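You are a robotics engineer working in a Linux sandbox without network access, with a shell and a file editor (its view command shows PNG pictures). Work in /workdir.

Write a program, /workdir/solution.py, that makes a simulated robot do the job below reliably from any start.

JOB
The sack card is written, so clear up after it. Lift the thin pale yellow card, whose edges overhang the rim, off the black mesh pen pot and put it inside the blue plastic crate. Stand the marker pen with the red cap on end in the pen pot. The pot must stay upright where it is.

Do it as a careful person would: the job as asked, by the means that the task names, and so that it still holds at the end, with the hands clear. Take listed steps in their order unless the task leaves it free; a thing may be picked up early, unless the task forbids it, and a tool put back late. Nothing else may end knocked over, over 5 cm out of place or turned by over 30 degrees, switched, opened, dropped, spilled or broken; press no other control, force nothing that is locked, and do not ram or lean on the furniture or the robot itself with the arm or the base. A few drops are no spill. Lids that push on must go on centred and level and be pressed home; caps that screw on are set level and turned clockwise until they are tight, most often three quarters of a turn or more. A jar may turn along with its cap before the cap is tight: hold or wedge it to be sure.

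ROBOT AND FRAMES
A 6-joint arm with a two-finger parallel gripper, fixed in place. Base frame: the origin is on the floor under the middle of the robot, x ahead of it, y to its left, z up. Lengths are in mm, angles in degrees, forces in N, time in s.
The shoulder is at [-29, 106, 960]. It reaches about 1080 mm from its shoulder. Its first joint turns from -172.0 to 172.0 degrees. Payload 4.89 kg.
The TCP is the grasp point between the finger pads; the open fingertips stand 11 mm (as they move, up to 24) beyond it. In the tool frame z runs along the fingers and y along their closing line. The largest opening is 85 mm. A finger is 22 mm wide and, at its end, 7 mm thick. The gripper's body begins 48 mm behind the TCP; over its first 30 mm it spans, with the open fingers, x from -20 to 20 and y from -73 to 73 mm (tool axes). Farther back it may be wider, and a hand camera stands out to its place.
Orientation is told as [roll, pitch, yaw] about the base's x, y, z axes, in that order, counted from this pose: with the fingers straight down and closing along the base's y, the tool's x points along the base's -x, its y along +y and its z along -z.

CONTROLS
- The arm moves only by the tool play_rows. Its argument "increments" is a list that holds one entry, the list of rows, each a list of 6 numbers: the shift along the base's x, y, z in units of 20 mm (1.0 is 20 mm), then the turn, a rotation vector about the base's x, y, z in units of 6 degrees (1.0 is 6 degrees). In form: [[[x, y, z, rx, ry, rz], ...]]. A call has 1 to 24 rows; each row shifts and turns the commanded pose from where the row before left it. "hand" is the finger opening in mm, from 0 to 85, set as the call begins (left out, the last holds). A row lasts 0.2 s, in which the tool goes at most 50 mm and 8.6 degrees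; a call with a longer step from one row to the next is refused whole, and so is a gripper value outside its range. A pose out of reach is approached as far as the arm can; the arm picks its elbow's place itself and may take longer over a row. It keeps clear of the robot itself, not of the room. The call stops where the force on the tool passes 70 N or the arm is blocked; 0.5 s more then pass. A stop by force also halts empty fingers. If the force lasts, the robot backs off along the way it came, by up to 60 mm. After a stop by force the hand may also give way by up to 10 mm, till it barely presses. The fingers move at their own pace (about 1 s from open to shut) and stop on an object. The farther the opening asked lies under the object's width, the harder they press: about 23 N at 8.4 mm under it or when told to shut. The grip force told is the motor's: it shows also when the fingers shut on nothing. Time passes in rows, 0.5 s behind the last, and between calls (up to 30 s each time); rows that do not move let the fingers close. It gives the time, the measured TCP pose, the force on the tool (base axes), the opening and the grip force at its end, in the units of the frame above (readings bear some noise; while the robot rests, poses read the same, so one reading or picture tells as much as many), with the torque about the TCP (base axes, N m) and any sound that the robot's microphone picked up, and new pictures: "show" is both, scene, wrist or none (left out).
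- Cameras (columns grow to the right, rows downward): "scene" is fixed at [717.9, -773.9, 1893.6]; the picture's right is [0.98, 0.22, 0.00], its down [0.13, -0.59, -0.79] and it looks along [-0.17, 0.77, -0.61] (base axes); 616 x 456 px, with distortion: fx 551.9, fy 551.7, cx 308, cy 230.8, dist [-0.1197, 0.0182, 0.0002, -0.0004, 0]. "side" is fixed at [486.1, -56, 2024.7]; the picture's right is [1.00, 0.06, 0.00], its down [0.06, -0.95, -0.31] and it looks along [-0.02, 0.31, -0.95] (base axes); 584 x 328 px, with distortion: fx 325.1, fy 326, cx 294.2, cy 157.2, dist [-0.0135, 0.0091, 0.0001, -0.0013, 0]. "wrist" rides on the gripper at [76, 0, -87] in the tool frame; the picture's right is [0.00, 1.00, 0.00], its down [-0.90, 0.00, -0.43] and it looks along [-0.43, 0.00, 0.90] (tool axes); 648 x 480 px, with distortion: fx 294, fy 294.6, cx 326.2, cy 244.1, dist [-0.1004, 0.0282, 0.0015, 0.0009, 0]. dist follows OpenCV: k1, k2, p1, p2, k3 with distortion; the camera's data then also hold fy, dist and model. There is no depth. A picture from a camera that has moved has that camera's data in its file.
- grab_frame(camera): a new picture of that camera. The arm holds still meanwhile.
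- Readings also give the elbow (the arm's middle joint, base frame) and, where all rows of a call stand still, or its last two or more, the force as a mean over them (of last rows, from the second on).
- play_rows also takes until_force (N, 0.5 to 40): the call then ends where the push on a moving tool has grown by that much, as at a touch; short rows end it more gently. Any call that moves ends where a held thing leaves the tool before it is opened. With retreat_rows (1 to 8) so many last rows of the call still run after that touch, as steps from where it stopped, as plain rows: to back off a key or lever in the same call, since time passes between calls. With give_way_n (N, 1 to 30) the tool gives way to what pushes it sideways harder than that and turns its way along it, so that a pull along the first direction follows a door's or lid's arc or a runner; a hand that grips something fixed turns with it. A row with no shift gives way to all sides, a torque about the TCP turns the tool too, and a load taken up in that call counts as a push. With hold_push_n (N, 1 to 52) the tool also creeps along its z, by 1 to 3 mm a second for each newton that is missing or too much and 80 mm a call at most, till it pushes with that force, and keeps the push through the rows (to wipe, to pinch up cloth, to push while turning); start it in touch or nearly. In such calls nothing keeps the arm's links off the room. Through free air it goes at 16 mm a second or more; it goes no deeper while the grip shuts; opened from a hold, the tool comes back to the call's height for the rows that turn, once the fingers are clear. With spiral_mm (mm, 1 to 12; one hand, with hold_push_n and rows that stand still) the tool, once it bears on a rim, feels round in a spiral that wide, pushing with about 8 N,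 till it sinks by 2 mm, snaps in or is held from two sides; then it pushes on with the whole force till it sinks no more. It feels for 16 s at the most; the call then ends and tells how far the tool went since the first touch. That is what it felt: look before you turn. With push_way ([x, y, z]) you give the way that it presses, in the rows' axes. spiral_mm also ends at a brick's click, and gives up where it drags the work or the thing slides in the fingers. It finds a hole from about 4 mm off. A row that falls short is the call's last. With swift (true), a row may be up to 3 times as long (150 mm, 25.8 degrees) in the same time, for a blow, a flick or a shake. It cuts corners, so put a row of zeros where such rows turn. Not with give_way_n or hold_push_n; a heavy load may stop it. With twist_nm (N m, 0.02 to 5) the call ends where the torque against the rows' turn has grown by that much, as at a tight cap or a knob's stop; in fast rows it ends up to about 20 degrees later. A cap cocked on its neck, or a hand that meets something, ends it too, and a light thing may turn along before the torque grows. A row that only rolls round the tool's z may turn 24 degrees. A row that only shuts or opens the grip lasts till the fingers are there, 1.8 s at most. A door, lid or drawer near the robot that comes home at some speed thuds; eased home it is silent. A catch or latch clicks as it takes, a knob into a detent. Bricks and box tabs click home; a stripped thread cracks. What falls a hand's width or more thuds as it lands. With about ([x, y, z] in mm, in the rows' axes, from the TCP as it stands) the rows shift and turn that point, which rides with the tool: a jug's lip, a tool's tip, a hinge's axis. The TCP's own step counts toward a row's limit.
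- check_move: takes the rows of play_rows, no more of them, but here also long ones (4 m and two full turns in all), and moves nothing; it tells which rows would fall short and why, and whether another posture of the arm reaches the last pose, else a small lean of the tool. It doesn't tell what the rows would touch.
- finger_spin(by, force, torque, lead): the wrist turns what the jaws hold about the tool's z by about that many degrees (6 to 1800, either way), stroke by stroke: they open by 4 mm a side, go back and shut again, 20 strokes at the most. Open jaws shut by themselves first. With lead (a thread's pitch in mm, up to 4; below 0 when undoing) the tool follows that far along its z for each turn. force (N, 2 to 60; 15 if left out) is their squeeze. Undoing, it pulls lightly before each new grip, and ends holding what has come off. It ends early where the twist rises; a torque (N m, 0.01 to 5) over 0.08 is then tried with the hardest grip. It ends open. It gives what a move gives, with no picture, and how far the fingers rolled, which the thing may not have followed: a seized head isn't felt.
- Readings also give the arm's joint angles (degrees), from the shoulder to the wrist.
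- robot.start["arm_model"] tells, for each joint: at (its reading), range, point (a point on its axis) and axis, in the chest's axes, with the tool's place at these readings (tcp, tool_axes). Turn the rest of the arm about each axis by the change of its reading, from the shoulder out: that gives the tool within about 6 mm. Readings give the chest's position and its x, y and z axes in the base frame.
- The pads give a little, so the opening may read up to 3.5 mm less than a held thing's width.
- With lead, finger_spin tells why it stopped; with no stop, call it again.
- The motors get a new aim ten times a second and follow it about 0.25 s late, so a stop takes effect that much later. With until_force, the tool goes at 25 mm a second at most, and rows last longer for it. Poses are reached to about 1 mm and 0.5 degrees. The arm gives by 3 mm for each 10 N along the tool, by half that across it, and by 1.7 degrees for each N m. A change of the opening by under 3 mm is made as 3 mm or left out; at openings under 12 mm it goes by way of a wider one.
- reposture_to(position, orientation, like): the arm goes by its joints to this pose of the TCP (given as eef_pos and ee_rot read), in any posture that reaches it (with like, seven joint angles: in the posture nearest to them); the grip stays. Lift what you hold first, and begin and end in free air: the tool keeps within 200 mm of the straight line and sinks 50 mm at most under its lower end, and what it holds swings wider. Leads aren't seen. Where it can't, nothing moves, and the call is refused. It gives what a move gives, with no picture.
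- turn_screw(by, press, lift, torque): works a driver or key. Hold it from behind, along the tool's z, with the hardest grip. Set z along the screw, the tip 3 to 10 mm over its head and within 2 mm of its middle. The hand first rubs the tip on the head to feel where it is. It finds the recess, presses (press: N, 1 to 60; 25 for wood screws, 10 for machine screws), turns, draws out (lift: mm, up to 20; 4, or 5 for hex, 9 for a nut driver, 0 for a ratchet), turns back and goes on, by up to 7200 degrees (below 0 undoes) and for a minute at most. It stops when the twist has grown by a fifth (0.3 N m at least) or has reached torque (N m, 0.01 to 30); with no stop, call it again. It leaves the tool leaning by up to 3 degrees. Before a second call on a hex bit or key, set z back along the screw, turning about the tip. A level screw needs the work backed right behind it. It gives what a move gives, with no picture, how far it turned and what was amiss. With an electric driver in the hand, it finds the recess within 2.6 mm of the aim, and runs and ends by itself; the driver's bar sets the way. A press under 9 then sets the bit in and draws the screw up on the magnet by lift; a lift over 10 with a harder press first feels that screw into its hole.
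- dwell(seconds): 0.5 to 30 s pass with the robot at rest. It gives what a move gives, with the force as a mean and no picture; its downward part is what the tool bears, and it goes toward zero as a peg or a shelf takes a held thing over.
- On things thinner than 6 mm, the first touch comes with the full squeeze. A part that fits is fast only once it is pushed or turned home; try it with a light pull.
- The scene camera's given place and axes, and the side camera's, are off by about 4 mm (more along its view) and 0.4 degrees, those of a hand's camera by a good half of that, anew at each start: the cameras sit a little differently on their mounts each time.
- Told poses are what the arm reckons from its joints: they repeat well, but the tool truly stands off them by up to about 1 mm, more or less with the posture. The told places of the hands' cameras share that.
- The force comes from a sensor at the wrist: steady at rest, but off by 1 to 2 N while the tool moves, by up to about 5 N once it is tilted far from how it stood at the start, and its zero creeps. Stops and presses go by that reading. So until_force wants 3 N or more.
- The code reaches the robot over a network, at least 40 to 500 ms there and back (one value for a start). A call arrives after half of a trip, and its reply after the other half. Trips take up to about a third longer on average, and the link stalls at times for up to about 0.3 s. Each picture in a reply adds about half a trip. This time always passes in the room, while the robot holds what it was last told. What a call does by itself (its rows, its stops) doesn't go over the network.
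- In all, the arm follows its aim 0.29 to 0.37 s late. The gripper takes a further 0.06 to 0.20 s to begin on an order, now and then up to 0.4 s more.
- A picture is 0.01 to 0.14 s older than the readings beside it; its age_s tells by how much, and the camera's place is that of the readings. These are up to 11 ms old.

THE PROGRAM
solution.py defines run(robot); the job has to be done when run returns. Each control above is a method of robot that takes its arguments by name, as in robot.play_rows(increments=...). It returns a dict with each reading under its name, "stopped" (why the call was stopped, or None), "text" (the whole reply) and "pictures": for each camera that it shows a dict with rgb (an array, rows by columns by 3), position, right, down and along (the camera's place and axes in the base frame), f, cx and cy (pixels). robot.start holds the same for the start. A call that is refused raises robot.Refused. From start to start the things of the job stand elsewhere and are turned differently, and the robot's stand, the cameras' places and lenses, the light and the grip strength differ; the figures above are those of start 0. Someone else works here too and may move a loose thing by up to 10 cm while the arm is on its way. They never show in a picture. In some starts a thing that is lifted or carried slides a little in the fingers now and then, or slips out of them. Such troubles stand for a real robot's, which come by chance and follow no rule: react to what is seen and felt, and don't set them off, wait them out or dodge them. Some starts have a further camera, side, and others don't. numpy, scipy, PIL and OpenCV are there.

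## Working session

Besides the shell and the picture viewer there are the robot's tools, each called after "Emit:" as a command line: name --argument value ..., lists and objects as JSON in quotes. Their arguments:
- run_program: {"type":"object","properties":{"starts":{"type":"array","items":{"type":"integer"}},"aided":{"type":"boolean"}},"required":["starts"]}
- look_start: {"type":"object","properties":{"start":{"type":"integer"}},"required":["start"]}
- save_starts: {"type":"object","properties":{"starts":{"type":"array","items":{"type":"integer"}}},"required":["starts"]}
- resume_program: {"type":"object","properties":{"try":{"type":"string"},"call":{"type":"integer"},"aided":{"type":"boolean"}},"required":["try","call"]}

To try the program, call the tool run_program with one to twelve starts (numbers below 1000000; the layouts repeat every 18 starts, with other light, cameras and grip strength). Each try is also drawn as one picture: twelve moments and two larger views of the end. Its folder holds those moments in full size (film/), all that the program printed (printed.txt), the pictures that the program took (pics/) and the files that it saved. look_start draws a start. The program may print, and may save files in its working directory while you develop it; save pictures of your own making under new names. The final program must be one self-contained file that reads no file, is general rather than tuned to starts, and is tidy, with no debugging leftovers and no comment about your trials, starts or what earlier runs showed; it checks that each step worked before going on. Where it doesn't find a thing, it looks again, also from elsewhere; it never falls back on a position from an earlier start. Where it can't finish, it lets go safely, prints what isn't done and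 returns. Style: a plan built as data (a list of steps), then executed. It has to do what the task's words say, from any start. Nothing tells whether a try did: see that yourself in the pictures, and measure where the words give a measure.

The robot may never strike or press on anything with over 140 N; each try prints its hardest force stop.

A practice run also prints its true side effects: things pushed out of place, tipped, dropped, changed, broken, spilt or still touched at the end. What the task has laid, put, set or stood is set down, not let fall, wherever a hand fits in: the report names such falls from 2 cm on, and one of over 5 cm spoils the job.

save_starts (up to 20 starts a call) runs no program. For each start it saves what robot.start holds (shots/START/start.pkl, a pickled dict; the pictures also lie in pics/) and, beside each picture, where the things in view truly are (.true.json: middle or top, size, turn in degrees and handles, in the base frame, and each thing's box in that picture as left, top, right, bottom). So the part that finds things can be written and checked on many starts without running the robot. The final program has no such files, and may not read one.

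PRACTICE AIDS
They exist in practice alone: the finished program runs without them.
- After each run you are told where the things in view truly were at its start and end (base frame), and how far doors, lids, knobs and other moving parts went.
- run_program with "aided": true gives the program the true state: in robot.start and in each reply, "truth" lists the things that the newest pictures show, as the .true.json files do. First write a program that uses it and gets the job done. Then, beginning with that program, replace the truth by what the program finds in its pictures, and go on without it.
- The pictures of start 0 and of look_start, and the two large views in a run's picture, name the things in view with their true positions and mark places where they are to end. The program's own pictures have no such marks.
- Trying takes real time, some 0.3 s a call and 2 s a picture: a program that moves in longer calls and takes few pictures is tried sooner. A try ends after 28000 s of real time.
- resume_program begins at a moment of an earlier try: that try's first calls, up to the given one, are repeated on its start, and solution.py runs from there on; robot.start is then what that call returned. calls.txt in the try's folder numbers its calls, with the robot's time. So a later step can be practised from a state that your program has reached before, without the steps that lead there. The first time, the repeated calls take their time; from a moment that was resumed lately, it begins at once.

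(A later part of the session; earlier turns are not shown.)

```bash
cd /workdir/dev; cat p0_head.py p1*.py p2*.py
```

```text
"""Clear up after the sack card: the card goes into the crate, the marker into the pen pot.

Lengths are in mm and angles in degrees, in the robot's base frame, unless a name says otherwise.
"""
import copy
import itertools
from collections import Counter
from dataclasses import dataclass, replace
from typing import Callable

import cv2
import numpy as np
from scipy import ndimage, optimize
from scipy.spatial.transform import Rotation, Slerp

UP = np.array([0.0, 0.0, 1.0])

# The things of the job.
CARD_HALF = np.array([63.5, 38.0])
CARD_CORNERS = np.array([[x * CARD_HALF[0], y * CARD_HALF[1], 0] for x in (-1, 1) for y in (-1, 1)])
POT_RADIUS, POT_HEIGHT, POT_FLOOR = 41.0, 98.0, 3.0
CRATE_RIM_HALF = np.array([200.0, 150.0])
CRATE_FOOT_HALF = np.array([195.0, 145.0])
CRATE_HEIGHT, CRATE_WALL, CRATE_FLOOR = 170.0, 18.0, 12.0
MARKER_RADIUS = 9.0
CAP_HALF, TAIL_END, TAIL_LENGTH = 23.0, 112.0, 7.5  # along the marker, from the middle of its cap

# Where the bench is looked for; its height and its outline are measured.
SEARCH_LOW, SEARCH_HIGH, SEARCH_Z = np.array([250.0, -600.0]), np.array([1150.0, 1100.0]), 880.0
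TALLEST = 270.0  # nothing on the bench stands higher than this
BENCH_DEPTH = 620.0  # from its front edge to the wall
CELL = 10.0  # of the height map
MOUNT_SPREAD = np.array([2.0, 2.0, 3.0, 0.25, 0.25, 0.25])  # how far the hand camera sits off its told place


class Setback(Exception):
    """A step did not work."""


# ---------------------------------------------------------------- geometry

def turn(axis, degrees):
    """Rotation matrices about the base's x, y or z, for one angle or for many."""
    angle = np.radians(np.asarray(degrees, float))
    vectors = angle.reshape(-1, 1) * np.eye(3)["xyz".index(axis)]
    return Rotation.from_rotvec(vectors).as_matrix().reshape(angle.shape + (3, 3))


def heading(degrees):
    """Level unit vectors at these azimuths."""
    angle = np.radians(degrees)
    return np.stack([np.cos(angle), np.sin(angle), 0 * angle], -1)


def azimuth(vector):
    return np.degrees(np.arctan2(vector[..., 1], vector[..., 0]))


def rotate(rotations, vectors):
    return np.einsum("...ij,...j->...i", rotations, vectors)


def combinations(*axes):
    """Every combination of these values, one to a row."""
    return np.array(list(itertools.product(*axes)), float)


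def box_distance(points, half):
    """Signed distance from level points to a rectangle about the origin."""
    over = np.abs(points[..., :2]) - half
    return np.linalg.norm(np.maximum(over, 0), axis=-1) + np.minimum(over.max(-1), 0)


def prism_distance(beside, above):
    """Distance to an upright body, from the signed distances to its outline and to its top."""
    return np.where(above > 0, np.hypot(np.maximum(beside, 0), above), beside)


def plane_grid(z, step, low=SEARCH_LOW, high=SEARCH_HIGH):
    x, y = np.meshgrid(np.arange(low[0], high[0], step), np.arange(low[1], high[1], step), indexing="ij")
    return np.stack([x, y, np.full(x.shape, z)], -1).astype(float)


def level_distance(points, place):
    return np.linalg.norm(points[..., :2] - place[:2], axis=-1)


def ramp(values, zero, one):
    return np.clip((values - zero) / (one - zero), 0, 1)


# ---------------------------------------------------------------- pictures

class View:
    """One picture with its camera."""

    FINGER_ROW = 275  # in the hand camera's picture the fingers lie below this row

    def __init__(self, picture, on_hand=True):
        self.rgb = np.asarray(picture["rgb"], np.float32)
        self.position = np.asarray(picture["position"], float)
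        self.axes = np.array([picture["right"], picture["down"], picture["along"]], float)
        self.focal = np.array([picture["f"], picture.get("fy", picture["f"])], float)
        self.middle = np.array([picture["cx"], picture["cy"]], float)
        self.dist = np.asarray(picture.get("dist", np.zeros(5)), float)
        self.free = np.ones(self.rgb.shape[:2], np.float32)
        if on_hand:
            self.free[self._fingers()] = 0
        log = np.log(cv2.GaussianBlur(self.rgb, (0, 0), 0.9) + 6)
        self.tint = np.dstack([log[..., 1] - log[..., 0], log[..., 2] - log[..., 1], log[..., 1]])
        self.maps = {}

    def _fingers(self):
        dark = cv2.GaussianBlur(self.rgb.max(2), (0, 0), 1.5) < 62
        dark[:self.FINGER_ROW] = False
        labels, _ = ndimage.label(dark)
        hand = np.isin(labels, np.setdiff1d(labels[-1], [0]))
        return ndimage.binary_dilation(hand | ndimage.binary_closing(hand, iterations=4), iterations=4)

    def classify(self, wood):
        """Rate each pixel's colour from 0 to 1; the bench's wood is the colour reference."""
        green, blue, light = np.moveaxis(self.tint - wood.astype(np.float32), -1, 0)
        lit = ramp(light, -0.7, -0.4)
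        crate = ramp(blue, 0.40, 0.52) * ramp(green, 0.17, 0.24)
        self.maps = {
            "card": ramp(green, 0.025, 0.055) * ramp(green, 0.19, 0.15) * lit
                    * ramp(blue, -0.16, -0.08) * ramp(blue - 0.5 * np.maximum(light, 0), 0.17, 0.09),
            "red": ramp(green, -0.24, -0.42) * ramp(blue, -0.12, -0.02),
            "white": ramp(blue, 0.06, 0.13) * ramp(green, 0.2, 0.16) * lit,
            "blue": cv2.morphologyEx(crate, cv2.MORPH_CLOSE, np.ones((9, 9), np.uint8)),
            "dark": ramp(light, 0.2, -1.3) * (1 - crate) * ramp(green, -0.3, -0.15),
        }
        return self

    def remounted(self, error):
        """This view, with its camera shifted and turned in its own axes."""
        view = copy.copy(self)
        view.position = self.position + error[:3] @ self.axes
        view.axes = Rotation.from_rotvec(error[3:], degrees=True).as_matrix() @ self.axes
        return view

    def project(self, points):
        local = (np.asarray(points, float) - self.position) @ self.axes.T
        depth = local[..., 2]
        x, y = (local[..., i] / np.maximum(depth, 1e-6) for i in (0, 1))
        k1, k2, p1, p2, k3 = self.dist
        r2 = np.minimum(x * x + y * y, 9.0)
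        gain = 1 + r2 * (k1 + r2 * (k2 + r2 * k3))
        u = x * gain + 2 * p1 * x * y + p2 * (r2 + 2 * x * x)
        v = y * gain + 2 * p2 * x * y + p1 * (r2 + 2 * y * y)
        pixels = np.stack([u, v], -1) * self.focal + self.middle
        pixels[(depth < 20) | (r2 > 2.6)] = -1e4
        return pixels

    def sample(self, image, points):
        """An image's values at a table of points, and whether each point is in plain view."""
        pixels = self.project(points).astype(np.float32)
        values = cv2.remap(image, pixels, None, cv2.INTER_LINEAR, borderMode=cv2.BORDER_REPLICATE)
        return values, cv2.remap(self.free, pixels, None, cv2.INTER_LINEAR) > 0.99


# ---------------------------------------------------------------- finding things
# A thing's pattern is a list of (colour, inner points, outer points) in its own frame: the colour
# shows at each inner point and not at the outer point that goes with it. `gap` sets how far the
# points stand from the edge between them, so a small gap measures finely and a wide one searches.

def outline(half, z=0.0, count=6, trim=0.88):
    """Points round a rectangle, with their outward normals."""
    points, normals = [], []
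    for axis, side, along in itertools.product((0, 1), (-1, 1), np.linspace(-trim, trim, count)):
        normal, tangent = side * np.eye(3)[axis], np.eye(3)[1 - axis]
        points.append(normal * half[axis] + tangent * along * half[1 - axis] + z * UP)
        normals.append(normal)
    return np.array(points), np.array(normals)


def edge(colour, points, normals, gap):
    return colour, points - gap * normals, points + gap * normals


def card_pattern(gap):
    """Origin: the card's middle. The finest fit takes any change of colour as its edge."""
    return [edge("card" if gap > 2 else "any", *outline(CARD_HALF, count=6 if gap > 2 else 24), gap)]


def marker_pattern(gap):
    """Origin: the middle of the cap; x runs to the tail."""
    def sides(colour, stations):
        at = combinations(stations, (-1, 1), (0,))
        return edge(colour, at * [1, MARKER_RADIUS - 0.5, 0], at * [0, 1, 0], gap)

    ends = combinations((-CAP_HALF, CAP_HALF, TAIL_END - TAIL_LENGTH, TAIL_END), (-3, 3), (MARKER_RADIUS - 1,))
    ways = np.outer(np.repeat((-1, 1, -1, 1), 2), [1, 0, 0])
    return [sides("red", np.linspace(-16, 16, 4)), sides("white", np.linspace(34, 96, 5)),
            edge("red", ends, ways, min(gap, 3.5))]


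def pot_pattern(gap):
    """Origin: the middle of the foot. The foot is a dark disc and the rim a thin dark ring."""
    ways = heading(np.arange(0, 360, 15.0))
    foot, rim = POT_RADIUS * ways + 5 * UP, (POT_RADIUS - 1) * ways + (POT_HEIGHT - 2) * UP
    beside = 7 * ways * np.resize((1, -1), (len(ways), 1))
    return [edge("dark", foot, ways, gap), ("dark", rim, rim + beside)]


def crate_pattern(gap):
    """Origin: the middle of the foot. Only the edges that bound it in a picture count there."""
    rim, ways = outline(CRATE_RIM_HALF, CRATE_HEIGHT)
    foot, _ = outline(CRATE_FOOT_HALF)
    return [edge("blue", rim, 0.7 * (ways + UP), gap), edge("blue", foot, 0.7 * (ways - UP), gap)]


@dataclass(frozen=True)
class Kind:
    pattern: Callable
    colour: str  # the colour at its origin
    yaws: tuple  # the turns to try
    gaps: tuple  # from searching to measuring
    radius: float
    least: float  # the lowest match that counts as found


CARD = Kind(card_pattern, "card", tuple(range(0, 180, 10)), (7, 4, 2.5), 70, 0.62)
MARKER = Kind(marker_pattern, "red", tuple(range(0, 360, 5)), (5, 3, 2), 80, 0.6)
POT = Kind(pot_pattern, "dark", (0,), (9, 6, 4), 40, 0.15)
CRATE = Kind(crate_pattern, "blue", tuple(range(0, 180, 6)), (24, 12, 6, 3), 220, 0.35)


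def match(pattern, views, origins, rotations):
    """How well the pattern shows at each of these poses, from 0 to 1."""
    total, seen_count = np.zeros(len(origins)), np.zeros(len(origins))
    for colour, inner, outer in pattern:
        placed = [origins[:, None] + np.einsum("nij,kj->nki", rotations, p) for p in (inner, outer)]
        for view in views:
            image = view.rgb if colour == "any" else view.maps[colour]
            (inside, seen_in), (outside, seen_out) = (view.sample(image, p) for p in placed)
            step = inside - outside
            if colour == "any":
                step = np.hypot(step.mean(-1), 4 * (step[..., 1] - 0.87 * step[..., 0]))
                step = step / (step + 40)
            total += (step * (seen_in & seen_out)).sum(1)
            seen_count += (seen_in & seen_out).sum(1)
    size = sum(len(inner) for _, inner, _ in pattern)
    return total / np.maximum(seen_count, 0.7 * size * max(1, len(views) / 2))


def upright_match(pattern, views):
    """The match as a function of places, each [x, y, z, yaw]."""
    return lambda places: match(pattern, views, places[:, :3], turn("z", places[:, 3]))


def climb(score, start, steps, halvings=3):
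    """Hill climbing on a shrinking grid; returns the best values and their score."""
    moves = combinations(*[(0, -1, 1) if step else (0,) for step in steps]) * steps
    best = np.array(start, float)
    for _ in range(halvings + 1):
        for _ in range(12):
            scores = score(best + moves)
            best = best + moves[scores.argmax()]
            if scores.argmax() == 0:
                break
        moves = moves / 2
    return best, scores.max()


def refine(kind, views, place, gaps, free_height=False):
    for gap in gaps:
        spin = np.degrees(gap / kind.radius) * (len(kind.yaws) > 1)
        steps = np.array([gap, gap, 2 * gap * free_height, spin]) / 2
        place, score = climb(upright_match(kind.pattern(gap), views), place, steps)
    return place, score


def find(kind, views, z, near=None, within=170.0, free_height=False):
    """The place [x, y, z, yaw] of a thing whose origin is at about height z, or None."""
    step = min(kind.gaps[0], 20.0)
    bounds = () if near is None else (near[:2] - within, near[:2] + within)
    grid = plane_grid(z, step, *bounds)
    samples = [view.sample(view.maps[kind.colour], grid) for view in views]
    shown = sum(v * seen for v, seen in samples) / np.maximum(sum(seen for _, seen in samples), 1)
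    shown = ndimage.uniform_filter(shown, 1 if kind is MARKER else 5)
    order = np.argsort(-shown, axis=None)[:30000 // len(kind.yaws)]
    seeds = grid.reshape(-1, 3)[order[shown.ravel()[order] > 0.35]]
    if not len(seeds):
        return None
    places = np.c_[np.repeat(seeds, len(kind.yaws), 0), np.tile(kind.yaws, len(seeds))]
    scores = upright_match(kind.pattern(kind.gaps[0]), views)(places)
    fits = []
    for _ in range(3):
        place = places[scores.argmax()]
        fits.append(refine(kind, views, place, kind.gaps[:2], free_height))
        scores[level_distance(places, place) < 3 * step] = -1
    place, score = max(fits, key=lambda fit: fit[1])
    if score < kind.least:
        return None
    return refine(kind, views, place, kind.gaps[2:], free_height)[0]


def stays(kind, view, place, tolerance):
    """Whether a close view still shows a thing at its place."""
    fit, score = refine(kind, [view], place, kind.gaps[:2])
    return score > 0.6 * kind.least and level_distance(fit, place) < tolerance


def has_moved(kind, place, before, now):
    """Whether two views from one fixed camera show a thing gone from its place and standing elsewhere."""
    old, was = refine(kind, [before], place, kind.gaps[:2])
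    new = find(kind, [now], place[2], old, within=120)
    if was < 1.2 * kind.least or new is None or level_distance(old, new) < 30:
        return False
    left, there = upright_match(kind.pattern(kind.gaps[1]), [now])(np.array([old, new]))
    return there > 0.85 * was and left < 0.6 * there


def card_area(view, crate):
    """How much card shows through the crate's mouth, in square mm there."""
    step = 3.0
    mouth = plane_grid(CRATE_HEIGHT, step, CRATE_WALL - CRATE_RIM_HALF, CRATE_RIM_HALF - CRATE_WALL)
    colour, seen = view.sample(view.maps["card"], crate[:3] + rotate(turn("z", crate[3]), mouth))
    patch = ndimage.binary_closing((colour > 0.5) & seen, np.ones((3, 3)))
    return ndimage.binary_opening(patch, np.ones((8, 8))).sum() * step ** 2


def red_over(views, pot):
    """How plainly all of these views show something red at one spot just over the pot's mouth, from 0 to 1."""
    across = np.arange(-POT_RADIUS - 10, POT_RADIUS + 11, 2)
    spots = pot[:3] + combinations(POT_HEIGHT + np.arange(10, 40, 3), across, across)[:, ::-1]
    samples = [view.sample(view.maps["red"], spots.reshape(-1, len(across), 3)) for view in views]
    return np.min([colour * seen for colour, seen in samples], 0).max()

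def calibrate(views, places):
    """Fit the hand camera's mounting error, and the card's place, to views of the card from all round.

    Returns the error (a shift and a rotation vector, in the camera's axes) and the place.
    """
    def corners_at(place):
        return place[:3] + rotate(turn("z", place[3]), CARD_CORNERS)

    seen = [view.project(corners_at(place)) for view, place in zip(views, places)]

    def misfit(values):
        error, place = values[:6], values[6:]
        offsets = [view.remounted(error).project(corners_at(place)) - pixels for view, pixels in zip(views, seen)]
        return np.r_[np.ravel(offsets) / 0.7, error / MOUNT_SPREAD]

    fit = optimize.least_squares(misfit, np.r_[np.zeros(6), places[0]], loss="soft_l1")
    return fit.x[:6], fit.x[6:]


# ---------------------------------------------------------------- the bench and what stands on it

def stereo_heights(view, other, grid, step):
    """The height of what `view` sees towards each point of a level grid; `other` stands beside it along y."""
    base = other.position[1] - view.position[1]
    way = 1 if base > 0 else -1
    images, seen = [], []
    for each in (view, other):
        log = np.log(each.rgb + 8)
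        detail = cv2.GaussianBlur(log, (0, 0), 0.8) - 0.8 * cv2.GaussianBlur(log, (0, 0), 12)
        image, visible = each.sample(detail, grid[:, ::way])
        image = 128 + 160 * (image - np.median(image[visible], axis=0))
        images.append((np.clip(image, 0, 255) * visible[..., None]).astype(np.uint8))
        seen.append(ndimage.binary_erosion(visible, iterations=3))
    lowest, span = -48, 16 * int(np.ceil((48 + 0.55 * abs(base)) / 16))
    matcher = cv2.StereoSGBM_create(lowest, span, 7, P1=1200, P2=7000, disp12MaxDiff=1, preFilterCap=63,
                                    uniquenessRatio=12, speckleWindowSize=80, speckleRange=1,
                                    mode=cv2.STEREO_SGBM_MODE_SGBM_3WAY)
    shift = matcher.compute(*images) / 16
    rows, columns = np.indices(shift.shape)
    partner = np.clip(np.rint(columns - shift).astype(int), 0, shift.shape[1] - 1)
    shift[(shift < lowest) | ~seen[0] | ~seen[1][rows, partner]] = np.nan
    reach = abs(base) / (abs(base) + step * shift[:, ::way])
    return view.position[2] + (grid[..., 2] - view.position[2]) * reach


def survey_bench(views):
    """From a row of views: the bench's height, its front edge, its colour and a height map of what is on it."""
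    step = 2.0
    grid = plane_grid(SEARCH_Z, step, SEARCH_LOW, SEARCH_HIGH + [0, 150])
    depths = []
    for view in views:
        others = sorted(views, key=lambda other: np.linalg.norm(other.position - view.position))[1:3]
        depths.append([stereo_heights(view, other, grid, step) for other in others])
    levels = np.ravel(depths)[::7]
    counts, bins = np.histogram(levels, np.arange(SEARCH_Z - 120, SEARCH_Z + 120, 6))
    bench = float(np.median(levels[np.abs(levels - bins[counts.argmax()] - 3) < 12]))
    tints = [view.sample(view.tint, grid)[0] for view in views]
    flat = [np.abs(np.array(pair) - bench) < 12 for pair in depths]
    wood = np.median(np.concatenate([tint[level.all(0)] for tint, level in zip(tints, flat)]), axis=0)

    # Space is free wherever a line of sight passes through it to a point that can be trusted:
    # bare wood, or a patterned spot on whose height two pairs of views agree.
    heights = np.full(plane_grid(0, CELL).shape[:2], bench + TALLEST)
    bench_x = []
    for view, (first, second), tint, level in zip(views, depths, tints, flat):
        wooden = (np.abs(cv2.blur(tint, (3, 3)) - wood)[..., :2] < [0.055, 0.15]).all(-1)
        unmatched = np.isnan(first) & np.isnan(second)
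        bare = ndimage.binary_opening((level.any(0) | unmatched) & wooden, iterations=2)
        patterned = cv2.blur(np.abs(tint[..., 2] - np.roll(tint[..., 2], 3, axis=1)), (15, 9)) > 0.1
        trusted = bare | ndimage.binary_opening(patterned & (np.abs(first - second) < 14))
        bench_x.append(grid[bare & level.all(0), 0])
        ends = np.where(bare, bench, first)[trusted]
        rays = (grid[trusted] - view.position) / (SEARCH_Z - view.position[2])
        for z in np.arange(bench, bench + TALLEST, CELL):
            passing = view.position + rays[ends < z + 4] * (z - view.position[2])
            cells = np.rint((passing[:, :2] - SEARCH_LOW) / CELL).astype(int)
            cells = cells[((cells >= 0) & (cells < heights.shape)).all(1)]
            hits = np.bincount(np.ravel_multi_index(cells.T, heights.shape), minlength=heights.size)
            heights[(hits.reshape(heights.shape) >= 6) & (heights > z)] = z
    front = float(np.percentile(np.concatenate(bench_x), 0.3))
    heights[plane_grid(0, CELL)[..., 0] < front + 2 * CELL] = bench
    return bench, front, wood, ndimage.grey_dilation(ndimage.grey_opening(heights, 3), 3)
```

```bash
cd /workdir/dev; cat p3*.py p4*.py
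```

```text
# ---------------------------------------------------------------- the arm and the hand
# A pose is a TCP position with a matrix whose columns are the tool's axes. Both may hold many poses.

TOOL_DOWN = np.diag([-1.0, 1.0, -1.0])
CAMERA = np.array([76.0, 0.0, -87.0])
PAD_HALF_WIDTH, PAD_LENGTH, PAD_THICKNESS = 11.0, 37.0, 7.0


def tool_axes(way, dip, roll):
    """The tool pointing along azimuth `way` and `dip` below level; at roll 0 its camera is on top."""
    return turn("z", way) @ turn("y", 90 + np.asarray(dip, float)) @ turn("z", 180 + np.asarray(roll, float))


def tip_reach(opening):
    """How far the fingertips stand beyond the TCP; they swing on links."""
    return np.sqrt(57.5 ** 2 - (opening / 2 - 5.5) ** 2) - 33.0


def finger_balls(opening):
    """The finger pads as balls [x, y, z, radius] in the tool frame."""
    radius = PAD_THICKNESS / 2
    across, along = PAD_HALF_WIDTH - radius, tip_reach(opening) - radius
    return combinations((-across, across), (-opening / 2 - radius, opening / 2 + radius),
                        (along, along - 15, along - 30), (radius,))


def hand_balls(opening):
    """The rest of the hand, with its camera."""
    half = opening / 2
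    side = [[0, half + 10, tip_reach(opening) - 44, 15], [0, 0.55 * half + 31, -42, 16],
            [0, 0.2 * half + 46, -64, 19], [0, 24, -68, 23]]
    middle = [[0, 0, -96, 41], [0, 0, -130, 41], [52, 0, -118, 20], [82, 0, -97, 30]]
    return np.r_[side, np.multiply(side, [1, -1, 1, 1]), middle]


def place_balls(balls, position, axes):
    """Balls in the tool frame, carried to these poses: (centres, radii)."""
    return position[..., None, :] + np.einsum("...ij,kj->...ki", axes, balls[:, :3]), balls[:, 3]


def segment_distance(points, start, end):
    along = (end - start)[..., None, :]
    offset = points - start[..., None, :]
    share = np.clip((offset * along).sum(-1) / (along * along).sum(-1), 0, 1)
    return np.linalg.norm(offset - share[..., None] * along, axis=-1)


class Arm:
    """Kinematics of the arm in the posture that it starts in: elbow up, wrist unflipped."""

    UPPER, FORE, SIDEWAYS, WRIST, HAND = 425.0, 392.0, 134.0, 100.0, 242.0
    PLATE_MIDDLE, PLATE_HALF = np.array([-38.0, -40.0, -163.0]), np.array([145.0, 177.0])  # of the robot's stand
    MAST, MAST_RADIUS = np.array([-140.0, -167.0, 0.0]), 8.0  # the post on that plate
    JOINTS = [0, 1, 3, 4, 5, 6]  # the readings that belong to a joint

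    def __init__(self, start):
        model = start["arm_model"]
        self.base = np.add(start["chest position"], model["point"][0])
        self.limits = np.array(model["range"])[self.JOINTS]

    def _links(self, joints):
        q = np.moveaxis(np.radians(joints), -1, 0)[..., None]
        out, side = heading(joints[..., 0]), heading(joints[..., 0] + 90)
        elbow = self.base + self.UPPER * (np.sin(q[1]) * out + np.cos(q[1]) * UP)
        wrist = elbow + self.FORE * (np.sin(q[1] + q[2]) * out + np.cos(q[1] + q[2]) * UP)
        bend = q[1] + q[2] - q[3]
        link = np.cos(bend) * out - np.sin(bend) * UP
        z = np.cos(q[4]) * side - np.sin(q[4]) * (np.sin(bend) * out + np.cos(bend) * UP)
        x = -np.cos(q[5]) * link - np.sin(q[5]) * np.cross(z, link)
        return side, elbow, wrist, link, np.stack([x, np.cross(z, x), z], -1)

    def pose(self, joints):
        side, _, wrist, link, axes = self._links(joints)
        return wrist + self.SIDEWAYS * side + self.WRIST * link + self.HAND * axes[..., 2], axes

    def joints(self, position, axes):
        """Joint angles for these poses; NaN where one is out of reach."""
        z = axes[..., 2]
        centre = position - self.HAND * z - self.base
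        with np.errstate(invalid="ignore", divide="ignore"):
            pan = azimuth(centre) - np.degrees(np.arcsin(self.SIDEWAYS / np.hypot(centre[..., 0], centre[..., 1])))
            out, side = heading(pan), heading(pan + 90)
            swing = np.arccos(np.clip((z * side).sum(-1), -1, 1))
            bend = np.arctan2(-(z * out).sum(-1), -z[..., 2])
            link = np.cos(bend)[..., None] * out - np.sin(bend)[..., None] * UP
            wrist = centre - self.WRIST * link
            far, high = (wrist * out).sum(-1), wrist[..., 2]
            elbow = np.arccos((far ** 2 + high ** 2 - self.UPPER ** 2 - self.FORE ** 2) / (2 * self.UPPER * self.FORE))
        lift = np.arctan2(far, high) - np.arctan2(self.FORE * np.sin(elbow), self.UPPER + self.FORE * np.cos(elbow))
        roll = np.arctan2(-(axes[..., 0] * np.cross(z, link)).sum(-1), -(axes[..., 0] * link).sum(-1))
        joints = np.degrees(np.stack([np.radians(pan), lift, elbow, lift + elbow - bend, swing, roll], -1))
        middle = self.limits.mean(1)
        return (joints - middle + 180) % 360 - 180 + middle

    def slack(self, joints):
        """Degrees to spare before a joint's stop, a straight elbow or a straight wrist."""
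        stops = np.minimum(joints - self.limits[:, 0], self.limits[:, 1] - joints).min(-1)
        singular = np.minimum(joints[..., 2] - 14, np.minimum(joints[..., 4], 180 - joints[..., 4]) - 10)
        return np.nan_to_num(np.minimum(stops, singular), nan=-1.0)

    def balls(self, joints):
        """The links as (centres, radii); the wrist's come last."""
        side, elbow, wrist, link, axes = self._links(joints)
        corner = wrist + self.SIDEWAYS * side
        neck = corner + self.WRIST * link
        upper = [(self.base + share * (elbow - self.base) + 138 * side, 56) for share in (0.5, 0.67, 0.84)]
        joint = [(elbow + offset * side, 64) for offset in (0, 70, 150)]
        fore = [(elbow + share * (wrist - elbow) + 7 * side, 44) for share in np.linspace(0.2, 0.88, 6)]
        end = [(wrist - 8 * side, 48), (wrist + 55 * side, 44), (corner - 15 * link, 48), (corner + 45 * link, 44),
               (neck - 15 * axes[..., 2], 48), (neck + 35 * axes[..., 2], 44), (neck + 80 * axes[..., 2], 42)]
        parts = upper + joint + fore + end
        return np.stack([centre for centre, _ in parts], -2), np.array([radius for _, radius in parts], float)

    def self_gap(self, joints, hand):
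        """The least gap between parts of the robot, with the hand given as (centres, radii)."""
        side, elbow, wrist, _, _ = self._links(joints)
        base = np.broadcast_to(self.base, elbow.shape)
        centres, radii = self.balls(joints)
        mast = (level_distance(centres, self.base + self.MAST) - radii).min(-1) - self.MAST_RADIUS
        centres, radii = np.concatenate([centres[..., -7:, :], hand[0]], -2), np.r_[radii[-7:], hand[1]]
        limbs = [(base - 200 * UP, base, 75), (base, base + 150 * side, 66), (base + 138 * side, elbow + 138 * side, 56)]
        gaps = [mast] + [(segment_distance(centres, a, b) - radii - r).min(-1) for a, b, r in limbs]
        gaps.append((segment_distance(hand[0], elbow + 7 * side, wrist + 7 * side) - hand[1] - 44).min(-1))
        over_plate = centres - self.base - self.PLATE_MIDDLE
        gaps.append((prism_distance(box_distance(over_plate, self.PLATE_HALF), over_plate[..., 2]) - radii).min(-1))
        return np.min(gaps, 0)


# ---------------------------------------------------------------- the room

class Room:
    """What has been seen of the bench. A thing's place is [x, y, z, yaw], or None if it is not in the way."""

    def __init__(self, bench, front, heights):
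        self.bench, self.front = bench, front
        self.crate = self.pot = self.card = self.marker = None
        self._build(heights)

    @classmethod
    def unseen(cls):
        """Before the first look, all of the bench counts as taken."""
        cells = plane_grid(0, CELL)
        return cls(SEARCH_Z, SEARCH_LOW[0], np.where(cells[..., 0] > SEARCH_LOW[0] + 100, SEARCH_Z + TALLEST, 0))

    def _build(self, heights):
        self.heights = heights
        levels = self.bench + np.arange(0, 2 * TALLEST, CELL)
        self.field = ndimage.distance_transform_edt(levels > heights[..., None], CELL).astype(np.float32)

    def settle(self, eye):
        """Take the things that are known by their own shapes out of the height map, with what they hide from `eye`."""
        tops = plane_grid(0, CELL) + self.heights[..., None] * UP

        def seen_at(z):
            return eye + (tops - eye) * (z - eye[2]) / (tops[..., 2:] - eye[2])

        known = (self.heights < self.bench + 15) | (self.crate_distance(tops) < 35)
        for z in self.bench + np.linspace(0, POT_HEIGHT, 3):
            known |= level_distance(seen_at(z), self.pot) < POT_RADIUS + 25
        if self.card is not None:
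            known |= self.card_distance(seen_at(self.card[2])) < 25
        if self.marker is not None:
            known |= (self.marker_distance(seen_at(self.marker[2])) < 30) & (self.heights < self.bench + 55)
        heights = np.where(known, self.bench - CELL, self.heights)

        # The map is least sure of the tops of tall things, so all of such a thing counts as the tallest.
        tall = ndimage.binary_propagation(heights > self.bench + 135, mask=heights > self.bench + 70)
        self._build(np.where(ndimage.binary_dilation(tall), self.bench + TALLEST, heights))

    def changed(self, **places):
        room = copy.copy(self)
        vars(room).update(places)
        return room

    @property
    def card_on_pot(self):
        return self.card is not None and self.card[2] > self.bench + POT_HEIGHT / 2

    @staticmethod
    def local(points, place):
        return (points - place[:3]) @ turn("z", place[3])

    def crate_distance(self, points):
        return box_distance(self.local(points, self.crate), CRATE_RIM_HALF)

    def card_distance(self, points):
        return box_distance(self.local(points, self.card), CARD_HALF)

    def marker_distance(self, points):
        local = self.local(points, self.marker)
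        local[..., 0] -= np.clip(local[..., 0], -CAP_HALF, TAIL_END)
        return np.linalg.norm(local, axis=-1) - MARKER_RADIUS

    def support_distance(self, points):
        """Level distance to what the card lies on."""
        return level_distance(points, self.pot) - POT_RADIUS if self.card_on_pot else self.front - points[..., 0]

    def clutter_distance(self, points):
        index = np.moveaxis((points - np.r_[SEARCH_LOW, self.bench]) / CELL, -1, 0)
        return ndimage.map_coordinates(self.field, index, order=1, mode="nearest")

    def distances(self, points):
        """From these points to each obstacle."""
        before, height = self.front - points[..., 0], points[..., 2] - self.bench
        found = {"clutter": self.clutter_distance(points), "bench": prism_distance(before, height),
                 "drawers": prism_distance(before - 40, height + 70), "wall": before + BENCH_DEPTH}
        if self.crate is not None:
            outside = self.crate_distance(points)
            found["crate"] = prism_distance(np.abs(outside + CRATE_WALL / 2) - CRATE_WALL / 2, height - CRATE_HEIGHT)
            found["crate floor"] = prism_distance(outside, height - CRATE_FLOOR)
        if self.pot is not None:
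            found["pot"] = prism_distance(level_distance(points, self.pot) - POT_RADIUS, height - POT_HEIGHT)
        if self.card is not None:
            found["card"] = np.hypot(np.maximum(self.card_distance(points), 0), points[..., 2] - self.card[2])
        if self.marker is not None:
            found["marker"] = self.marker_distance(points)
        return found

    def elbow_room(self, points, *others):
        """Level distance from points on the bench to what stands on it, and to these other obstacles."""
        distances = self.distances(points * [1, 1, 0] + (self.bench + 3 * CELL) * UP)
        return np.min([distances[name] for name in ("clutter", "crate", "pot", *others) if name in distances], 0)


# ---------------------------------------------------------------- things in the hand

@dataclass
class Load:
    """A held thing's pose, and its shape as balls, in the tool frame."""

    origin: np.ndarray
    axes: np.ndarray
    balls: np.ndarray
    for_crate: bool


def in_hand(place, position, axes):
    """A level thing's pose in the frame of a tool at this pose."""
    return (place[:3] - position) @ axes, axes.T @ turn("z", place[3])


def swing(vector, goal):
    return Rotation.align_vectors([goal], [vector])[0].as_matrix()


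def held_card(card, position, axes):
    """The card once the pads have shut on it and turned it to their plane."""
    origin, card_axes = in_hand(card, position, axes)
    flat, tip = swing(card_axes[:, 2], [0, np.sign(card_axes[1, 2]), 0]), np.array([0, 0, tip_reach(0)])
    origin, card_axes = (tip + flat @ (origin - tip)) * [1, 0, 1], flat @ card_axes
    spots = origin + combinations((-1, -0.33, 0.33, 1), (-1, 0, 1), (0,)) * np.r_[CARD_HALF, 0] @ card_axes.T
    return Load(origin, card_axes, np.c_[spots, np.ones(len(spots))], True)


def marker_load(origin, marker_axes):
    spots = origin + np.outer(MARKER_STATIONS, marker_axes[:, 0])
    return Load(origin, marker_axes, np.c_[spots, np.full(len(spots), MARKER_RADIUS)], False)


def held_marker(marker, position, axes):
    """The marker once the pads have shut on it and lined it up."""
    origin, marker_axes = in_hand(marker, position, axes)
    return marker_load(origin * [1, 0, 1], swing(marker_axes[:, 0], marker_axes[:, 0] * [1, 0, 1]) @ marker_axes)


def seen_marker(load, view, position, axes):
    """The held marker as a view shows it; it may have pivoted on the pads, or slid along."""
    pivot = load.origin + GRIP_STATION * load.axes[:, 0]

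    def shifted(changes):
        turns = turn("y", changes[:, 0])
        return pivot + rotate(turns, load.origin - pivot + changes[:, 1:] * load.axes[:, 0]), turns @ load.axes

    def score(changes):
        origins, turns = shifted(changes)
        fit = sum(match(marker_pattern(gap), [view], position + origins @ axes.T, axes @ turns) for gap in (3.5, 1.5)) / 2
        return fit - (np.abs(changes) / [1000, 500]).sum(1)

    changes = combinations(np.arange(-60, 61, 1.5), np.arange(-20, 21, 2))
    change, fit = climb(score, changes[score(changes).argmax()], np.ones(2), halvings=1)
    return marker_load(*(part[0] for part in shifted(change[None]))) if fit > 0.4 else load


# ---------------------------------------------------------------- choosing poses
# Each chooser lays out many ways of doing its step as straight legs between TCP positions, with the
# tool's turn held, and ranks them by the room that they leave. Lower costs are better.

LEAST_GAP, PATH_GAP, EASY_GAP = 8.0, 35.0, 45.0
CARD_OPENING, MARKER_OPENING, WIDE_OPEN = 44.0, 34.0, 85.0
GRIP_STATION = -6.0  # where the marker is held, from the middle of its cap
MARKER_STATIONS = np.linspace(MARKER_RADIUS - CAP_HALF, TAIL_END - MARKER_RADIUS, 6)
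SIGHT = np.array([-0.2, 0.0, 0.98])  # the hand camera's clearest line of sight, in the tool frame


@dataclass
class Way:
    cost: float
    stops: np.ndarray  # TCP positions, in order
    axes: np.ndarray


def cheapest_first(ways):
< truncated lines 304-368 >
..._of(grip, load)[:1]]
        return cheapest_first(ranked)

    # ---- paths

    def paths(self, goal, anchor):
        """Paths of joint angles to a goal; most of them carry `anchor`, a point of the tool, up, over and down."""
        share = np.linspace(0, 1, 81)[:, None]
        start, change = self.joints, goal - self.joints
        first, last = (position + axes @ anchor for position, axes in map(self.arm.pose, (start, goal)))
        up, down = ramp(share, 0, 0.2), ramp(share, 0.8, 1)
        timings = [((0.12, 0.88), (0.12, 0.88)), ((0.12, 0.5), (0.42, 0.88)), ((0.5, 0.88), (0.12, 0.58))]
        paths = [start + share * change]
        for (carry, twist), lift, back in itertools.product(timings, (0, 40, 90, 160, 250), (0, -60, 90)):
            carried, twisted = ramp(share, *carry), ramp(share, *twist)
            joints = start + np.c_[carried, np.tile(twisted, 5)] * change
            axes, top = self.arm.pose(joints)[1], max(first[2], last[2]) + lift
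            points = first + carried * (last - first) - back * (up - down) * heading(joints[:, 0])
            points[:, 2:] = first[2] + up * (top - first[2]) + down * (last[2] - top)
            paths.append(self.arm.joints(points - axes @ anchor, axes))
        bulges = np.random.default_rng(0).normal([0, -15, -10, 0, 0, 0], [15, 15, 20, 25, 20, 25], (150, 6))
        return np.array(paths + [paths[0] + bulge * np.sin(np.pi * share) for bulge in bulges])

    def tolls(self, points, load):
        """What a millimetre of carrying costs at these points: most where a falling load would be out of reach."""
        room = self.room
        in_crate = ramp(room.crate_distance(points), -20, -70)
        astray = (2 * ramp(points[..., 0], room.front + 130, room.front) ** 2 + ramp(room.elbow_room(points), 40, 0)) * (1 - in_crate)
        return 1 + 2 * astray + (-0.8 if load.for_crate else 3) * in_crate + (points[..., 2] - room.bench) / 600

    def routes(self, goal, opening, load=None):
        """Free paths of joint angles to a goal, the cheapest first; tight ones come last."""
        ends = np.array([self.joints, goal])
        anchor = load.balls[:, :3].mean(0) if load else np.zeros(3)
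        paths = self.paths(goal, anchor)
        paths = paths[(np.abs(np.diff(paths, axis=1)) < 12).all((1, 2))
                      & (self.arm.slack(paths).min(1) > min(1, self.arm.slack(ends).min() - 1))]
        positions, axes = self.arm.pose(paths)
        lengths = leg_lengths(positions, axes)
        costs = lengths * (self.tolls((positions + axes @ anchor)[:, 1:], load) if load else 1)
        end_gaps = self.gap(ends, opening, load) - 3
        tight = []
        for index in np.argsort(costs.sum(1)):
            gaps, along = self.gap(paths[index], opening, load), np.r_[0, np.cumsum(lengths[index])]
            needs = np.minimum(PATH_GAP, np.minimum(end_gaps[0] + along / 8, end_gaps[1] + (along[-1] - along) / 8))
            lack = (needs - gaps).max()
            if lack <= 0:
                yield paths[index]
            elif (gaps > np.minimum(needs, 2 * LEAST_GAP) - 4).all():
                tight.append((lack, index))
        yield from (paths[index] for _, index in sorted(tight))

    # ---- looking and drawing

    def viewpoints(self, target, distance, bearing, lean):
        """Poses from which the hand camera sees a point: about this far off, along this bearing, with this lean."""
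        turned, leans, reach = combinations(np.arange(-180, 180, 20), (0, 10, 20, 30, 40), (1, 1.25, 1.5)).T
        axes = tool_axes(bearing + turned, 90 - leans, 180)
        sight = distance * reach[:, None] * rotate(axes, SIGHT)
        distances = self.room.distances(target - np.linspace(0.25, 1, 8)[:, None, None] * sight)
        hidden = np.min([distances[name] for name in ("clutter", "crate") if name in distances], (0, 1)) < 12
        costs = np.abs(turned) / 40 + np.abs(leans - lean) / 15 + 3 * (reach - 1) + 6 * hidden
        return self.rank((target - sight - rotate(axes, CAMERA))[:, None], axes, costs, WIDE_OPEN)

    def strokes(self, point, shift, touch):
        """Ways to press the shut fingertips on a point and draw them along: [above, on it, drawn, above]."""
        bearing, lean, yaw = combinations(np.arange(0, 360, 45), (0, 20, 35), np.arange(0, 360, 45)).T
        axes = turn("z", azimuth(shift) + bearing) @ turn("y", lean) @ turn("z", yaw - bearing) @ TOOL_DOWN
        sag = np.abs(axes[:, 2, :2]) @ [PAD_HALF_WIDTH, PAD_THICKNESS]
        on = point - tip_reach(0) * axes[..., 2] + sag[:, None] * UP
        stops = on[:, None] + [70 * UP, 0 * UP, shift, shift + 70 * UP]
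        return self.rank(stops, axes, lean / 15, 0, touch=("bench", *touch))

    # ---- the card

    def pinches(self):
        """Ways to slide the fingers round an overhanging part of the card: [above, before, round it, at, lifted]."""
        room = self.room
        ways, offsets = combinations(np.arange(0, 360, 6), np.arange(-64, 65, 4)).T
        ahead, side, along = heading(ways), heading(ways + 90), np.arange(-80.0, 81, 2)
        middle = room.card[:3] + offsets[:, None] * side
        lanes = middle[:, None] + np.linspace(-1, 1, 5)[:, None] * PAD_HALF_WIDTH * side[:, None]
        points = lanes[:, None] + along[:, None, None] * ahead[:, None, None]
        on_card, to_support = room.card_distance(points) < 0, room.support_distance(points)

        # The lower finger stops short of the support, and the card's edge stays on the pads.
        blocked = to_support.min(2) < (6 if room.card_on_pot else 3)
        depth = np.minimum(np.where(blocked, along - 1, 0).min(1), np.where(on_card.any(2), along, 0).min(1) + 27)
        overlap = (on_card.mean(2) * (along < depth[:, None])).sum(1) / 14

        dips = (6, 12, 18) if room.card_on_pot else (12, 20, 28, 36)
        index, dips, rolls = combinations(np.flatnonzero(overlap > 0.45), dips, (-90, 90)).reshape(-1, 3).T
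        index = index.astype(int)
        axes = tool_axes(ways[index], dips, rolls)
        rise = np.full(len(index), 10.0)
        if room.card_on_pot:
            # The shut pads lift the near edge so far that the card's far side does not bear on the rim.
            far_rim = (room.pot - room.card)[:3] @ ahead[index].T + POT_RADIUS
            rise = (far_rim - depth[index]) * np.tan(np.radians(dips)) + 2
        at = middle[index] + depth[index, None] * ahead[index] + rise[:, None] * UP - tip_reach(0) * axes[..., 2]
        around = at - np.maximum(rise - np.minimum(8, 14 - dips / 3), 0)[:, None] * UP
        before = around - 55 * ahead[index]
        lifted = at - 25 * ahead[index] + (90 + room.bench + POT_HEIGHT - room.card[2]) * UP
        stops = np.stack([before + 90 * UP, before, around, at, lifted], 1)
        touch = ("card", "pot" if room.card_on_pot else "bench")
        return self.rank(stops, axes, 3 * (1 - overlap[index]) + dips / 12, CARD_OPENING, touch=touch)

    def layings(self, load):
        """Ways to lay the card down in the crate: [above, edge on the floor, hand low, hand free, above]."""
        crate, floor = self.room.crate, self.room.bench + CRATE_FLOOR
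        ways = []
        for spin in sorted(range(0, 360, 30), key=lambda spin: spin % 90):
            # The card slopes down along the x of `slide`: to an edge or, where room is short, to a corner.
            slide, corners = load.axes @ turn("z", spin), CARD_CORNERS @ turn("z", spin)
            if slide[2, 0] < 0.6 or (spin % 90 and len(ways) > 30):
                continue
            reach = corners[:, 0].max()
            spots = combinations(np.arange(-120, 121, 24), np.arange(-72, 73, 24), (0,), np.arange(0, 360, 15))
            lying = spots[:, None, :3] + np.einsum("nij,kj->nki", turn("z", spots[:, 3]), corners)
            margin = -box_distance(lying, CRATE_RIM_HALF - CRATE_WALL).max(1)
            index, slopes, slants = combinations(np.flatnonzero(margin > 12), (45, 55, 65, 73, 80), (0, 70)).T
            spot, margin = spots[index.astype(int)], margin[index.astype(int)]
            downhill = heading(spot[:, 3] + crate[3])
            axes = turn("z", spot[:, 3] + crate[3]) @ turn("y", slopes) @ slide.T
            rests = np.r_[crate[:2], floor] + rotate(turn("z", crate[3]), spot[:, :3])
            down = rests + reach * downhill + 2 * UP - rotate(axes, load.origin + reach * slide[:, 0])

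            # Opened, the lower finger takes the high edge down with it and then draws out from under it.
            balls = finger_balls(CARD_OPENING)
            pads, radii = place_balls(balls[balls[:, 1] * slide[1, 2] < 0], down, axes)
            under = ((pads - rests[:, None]) * downhill[:, None]).sum(-1).max(1) + radii[0] + reach
            sink = (pads[..., 2] - radii).min(1) - floor - 7
            low = down - sink[:, None] * UP - (under - 8)[:, None] * downhill
            free = low - 20 * downhill
            rise = (CRATE_HEIGHT + 30) * UP - slants[:, None] * heading(azimuth(down - self.arm.base))
            stops = np.stack([down + rise, down, low, free, free + rise], 1)
            costs = slopes / 40 + reach / 25 + (spin % 90 > 0) + ramp(margin, 60, 20) + 2 * (1 - slide[2, 0]) + slants / 200
            ways += self.rank(stops, axes, costs, CARD_OPENING, load, touch=("bench", "crate floor"))
        return cheapest_first(ways)

    def card_grips(self):
        card = self.room.card
        return self.paired(self.pinches(), lambda way: held_card(card, way.stops[-2], way.axes),
                           lambda way, load: self.supposing(way, card=None).layings(load))

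    def card_strokes(self):
        """Ways to draw the card, flat on the bench, some way towards a spot on the edge where it can be pinched."""
        room, card = self.room, self.room.card
        rim = rotate(turn("z", card[3]), outline(CARD_HALF, count=5, trim=1)[0])
        edge_x = room.front + max(12, rim[:, 0].max() - 45)
        grid = plane_grid(card[2], CELL, (edge_x, card[1] - 50 * CELL), (max(card[0], edge_x) + 150, card[1] + 50 * CELL))
        tolls = 40 * ramp(room.elbow_room(grid[:, :, None] + rim).min(-1), 20, -10) ** 2
        tolls += 4 * ramp(grid[..., 0], edge_x + 40, edge_x)
        if room.marker is not None:
            tolls += 30 * ramp(room.marker_distance(grid[:, :, None] + rim).min(-1), 30, 10)
        to_go = np.full(tolls.shape, 1e6)
        for column in np.flatnonzero(tolls[0, 2::4] < 6) * 4 + 2:
            for pinch in self.supposing(card=np.r_[grid[0, column], card[3]]).pinches()[:1]:
                to_go[0, column] = 6 * pinch.cost
        moves = combinations((-1, 0, 1), (-1, 0, 1)).astype(int)
        lengths = np.linalg.norm(moves, axis=1)
        for _ in range(sum(tolls.shape)):
            to_go = np.minimum(to_go, tolls + ndimage.grey_erosion(to_go, structure=-lengths.reshape(3, 3), mode="nearest"))
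        cell = np.array([max(0, round((card[0] - edge_x) / CELL)), 50])
        if to_go[tuple(cell)] >= 1e6:
            return []
        for _ in range(7):
            around = np.clip(cell + moves, 0, np.array(tolls.shape) - 1)
            cell = around[(to_go[tuple(around.T)] + 0.9 * lengths).argmin()]
        shift = grid[tuple(cell)] - card[:3]
        if np.linalg.norm(shift) < 3:
            return []
        return self.strokes(card[:3] - 12 * shift / np.linalg.norm(shift), shift, ("card",))

    # ---- the marker

    def cap_grips(self):
        """Ways to take the lying marker by its cap: [above, at, lifted]. With a tilt the hand leans back over the cap."""
        marker = self.room.marker
        tilt, roll, skew, bank = combinations((0, 10, 20, 30, 40), (0, 180), (0, -7, 7), (0, -8, 8, -14, 14)).T
        axes = turn("z", marker[3] + skew) @ turn("x", bank) @ tool_axes(0, 90 - tilt, roll)
        # Open or shut, the fingers' lowest corner passes just over the bench.
        tips = [[PAD_HALF_WIDTH, opening / 2 + PAD_THICKNESS, tip_reach(opening)]
                for opening in (MARKER_OPENING, 2 * MARKER_RADIUS)]
        height = (np.abs(axes[:, 2]) @ np.transpose(tips)).max(1) + 2 - MARKER_RADIUS
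        at = marker[:3] + GRIP_STATION * heading(marker[3]) + (height / axes[:, 2, 2])[:, None] * axes[..., 2]
        stops = at[:, None] + np.outer((110, 0, 110), UP)
        costs = np.abs(tilt - 20) / 25 + roll / 180 + np.abs(skew) / 7 + np.abs(bank) / 6
        return self.rank(stops, axes, costs, MARKER_OPENING, touch=("bench", "marker"))

    def standings(self, load):
        """Ways to stand the marker in the pot: [above, on its floor, clear, above]."""
        way, lean = combinations(np.arange(0, 360, 6), (0, 8, 15)).T
        along = load.axes[:, 0]
        across = np.array([0.0, 0.0, 1.0]) - along[2] * along
        across /= np.linalg.norm(across)
        axes = turn("z", way) @ turn("y", lean) @ np.array([across, np.cross(-along, across), -along])
        tail = self.room.pot[:3] + POT_FLOOR * UP - (POT_HEIGHT / 2 * np.tan(np.radians(lean)))[:, None] * heading(way)
        down = tail - rotate(axes, load.origin + TAIL_END * along)
        clear = down - 50 * axes[..., 2] + 45 * UP
        stops = np.stack([down + (POT_HEIGHT + 30) * UP, down, clear, clear + 50 * UP], 1)
        return self.rank(stops, axes, lean / 5, MARKER_OPENING, load, touch=("pot", "bench"))

    def marker_grips(self):
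        marker = self.room.marker
        return self.paired(self.cap_grips(), lambda way: held_marker(marker, way.stops[-2], way.axes),
                           lambda way, load: self.supposing(way, marker=None).standings(load))

    def marker_strokes(self):
        """Ways to bring the marker to where its cap can be gripped: slid along under the fingertips, or raked sideways."""
        room, marker = self.room, self.room.marker
        along, across = heading(marker[3]), heading(marker[3] + 90)
        middle = marker[:3] + MARKER_STATIONS.mean() * along
        body = marker[:3] + np.outer(MARKER_STATIONS, along)
        ways = []
        for way, length in itertools.product((along, -along, across, -across), (40, 70, 110, 160, 220)):
            swept = body + np.linspace(0, length, 12)[:, None, None] * way
            room_left = np.minimum(room.elbow_room(swept), swept[..., 0] - room.front - 15).min(1)
            if room_left.min() < min(room_left[0] - 4, MARKER_RADIUS + 8):
                continue
            for grip in self.supposing(marker=marker + np.r_[length * way, 0]).cap_grips()[:1]:
                if abs(way @ along) > 0.5:
                    tops = middle + np.outer((0, -40, 40), along) + MARKER_RADIUS * UP
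                    strokes = [stroke for top in tops
                               for stroke in self.strokes(top, length * way, ("marker", "clutter", "crate", "pot"))[:1]]
                else:
                    strokes = self.strokes(middle - 24 * way - MARKER_RADIUS * UP, (length + 6) * way, ("marker",))[:1]
                ways += [replace(stroke, cost=stroke.cost + grip.cost + length / 80) for stroke in strokes]
        return cheapest_first(ways)
```

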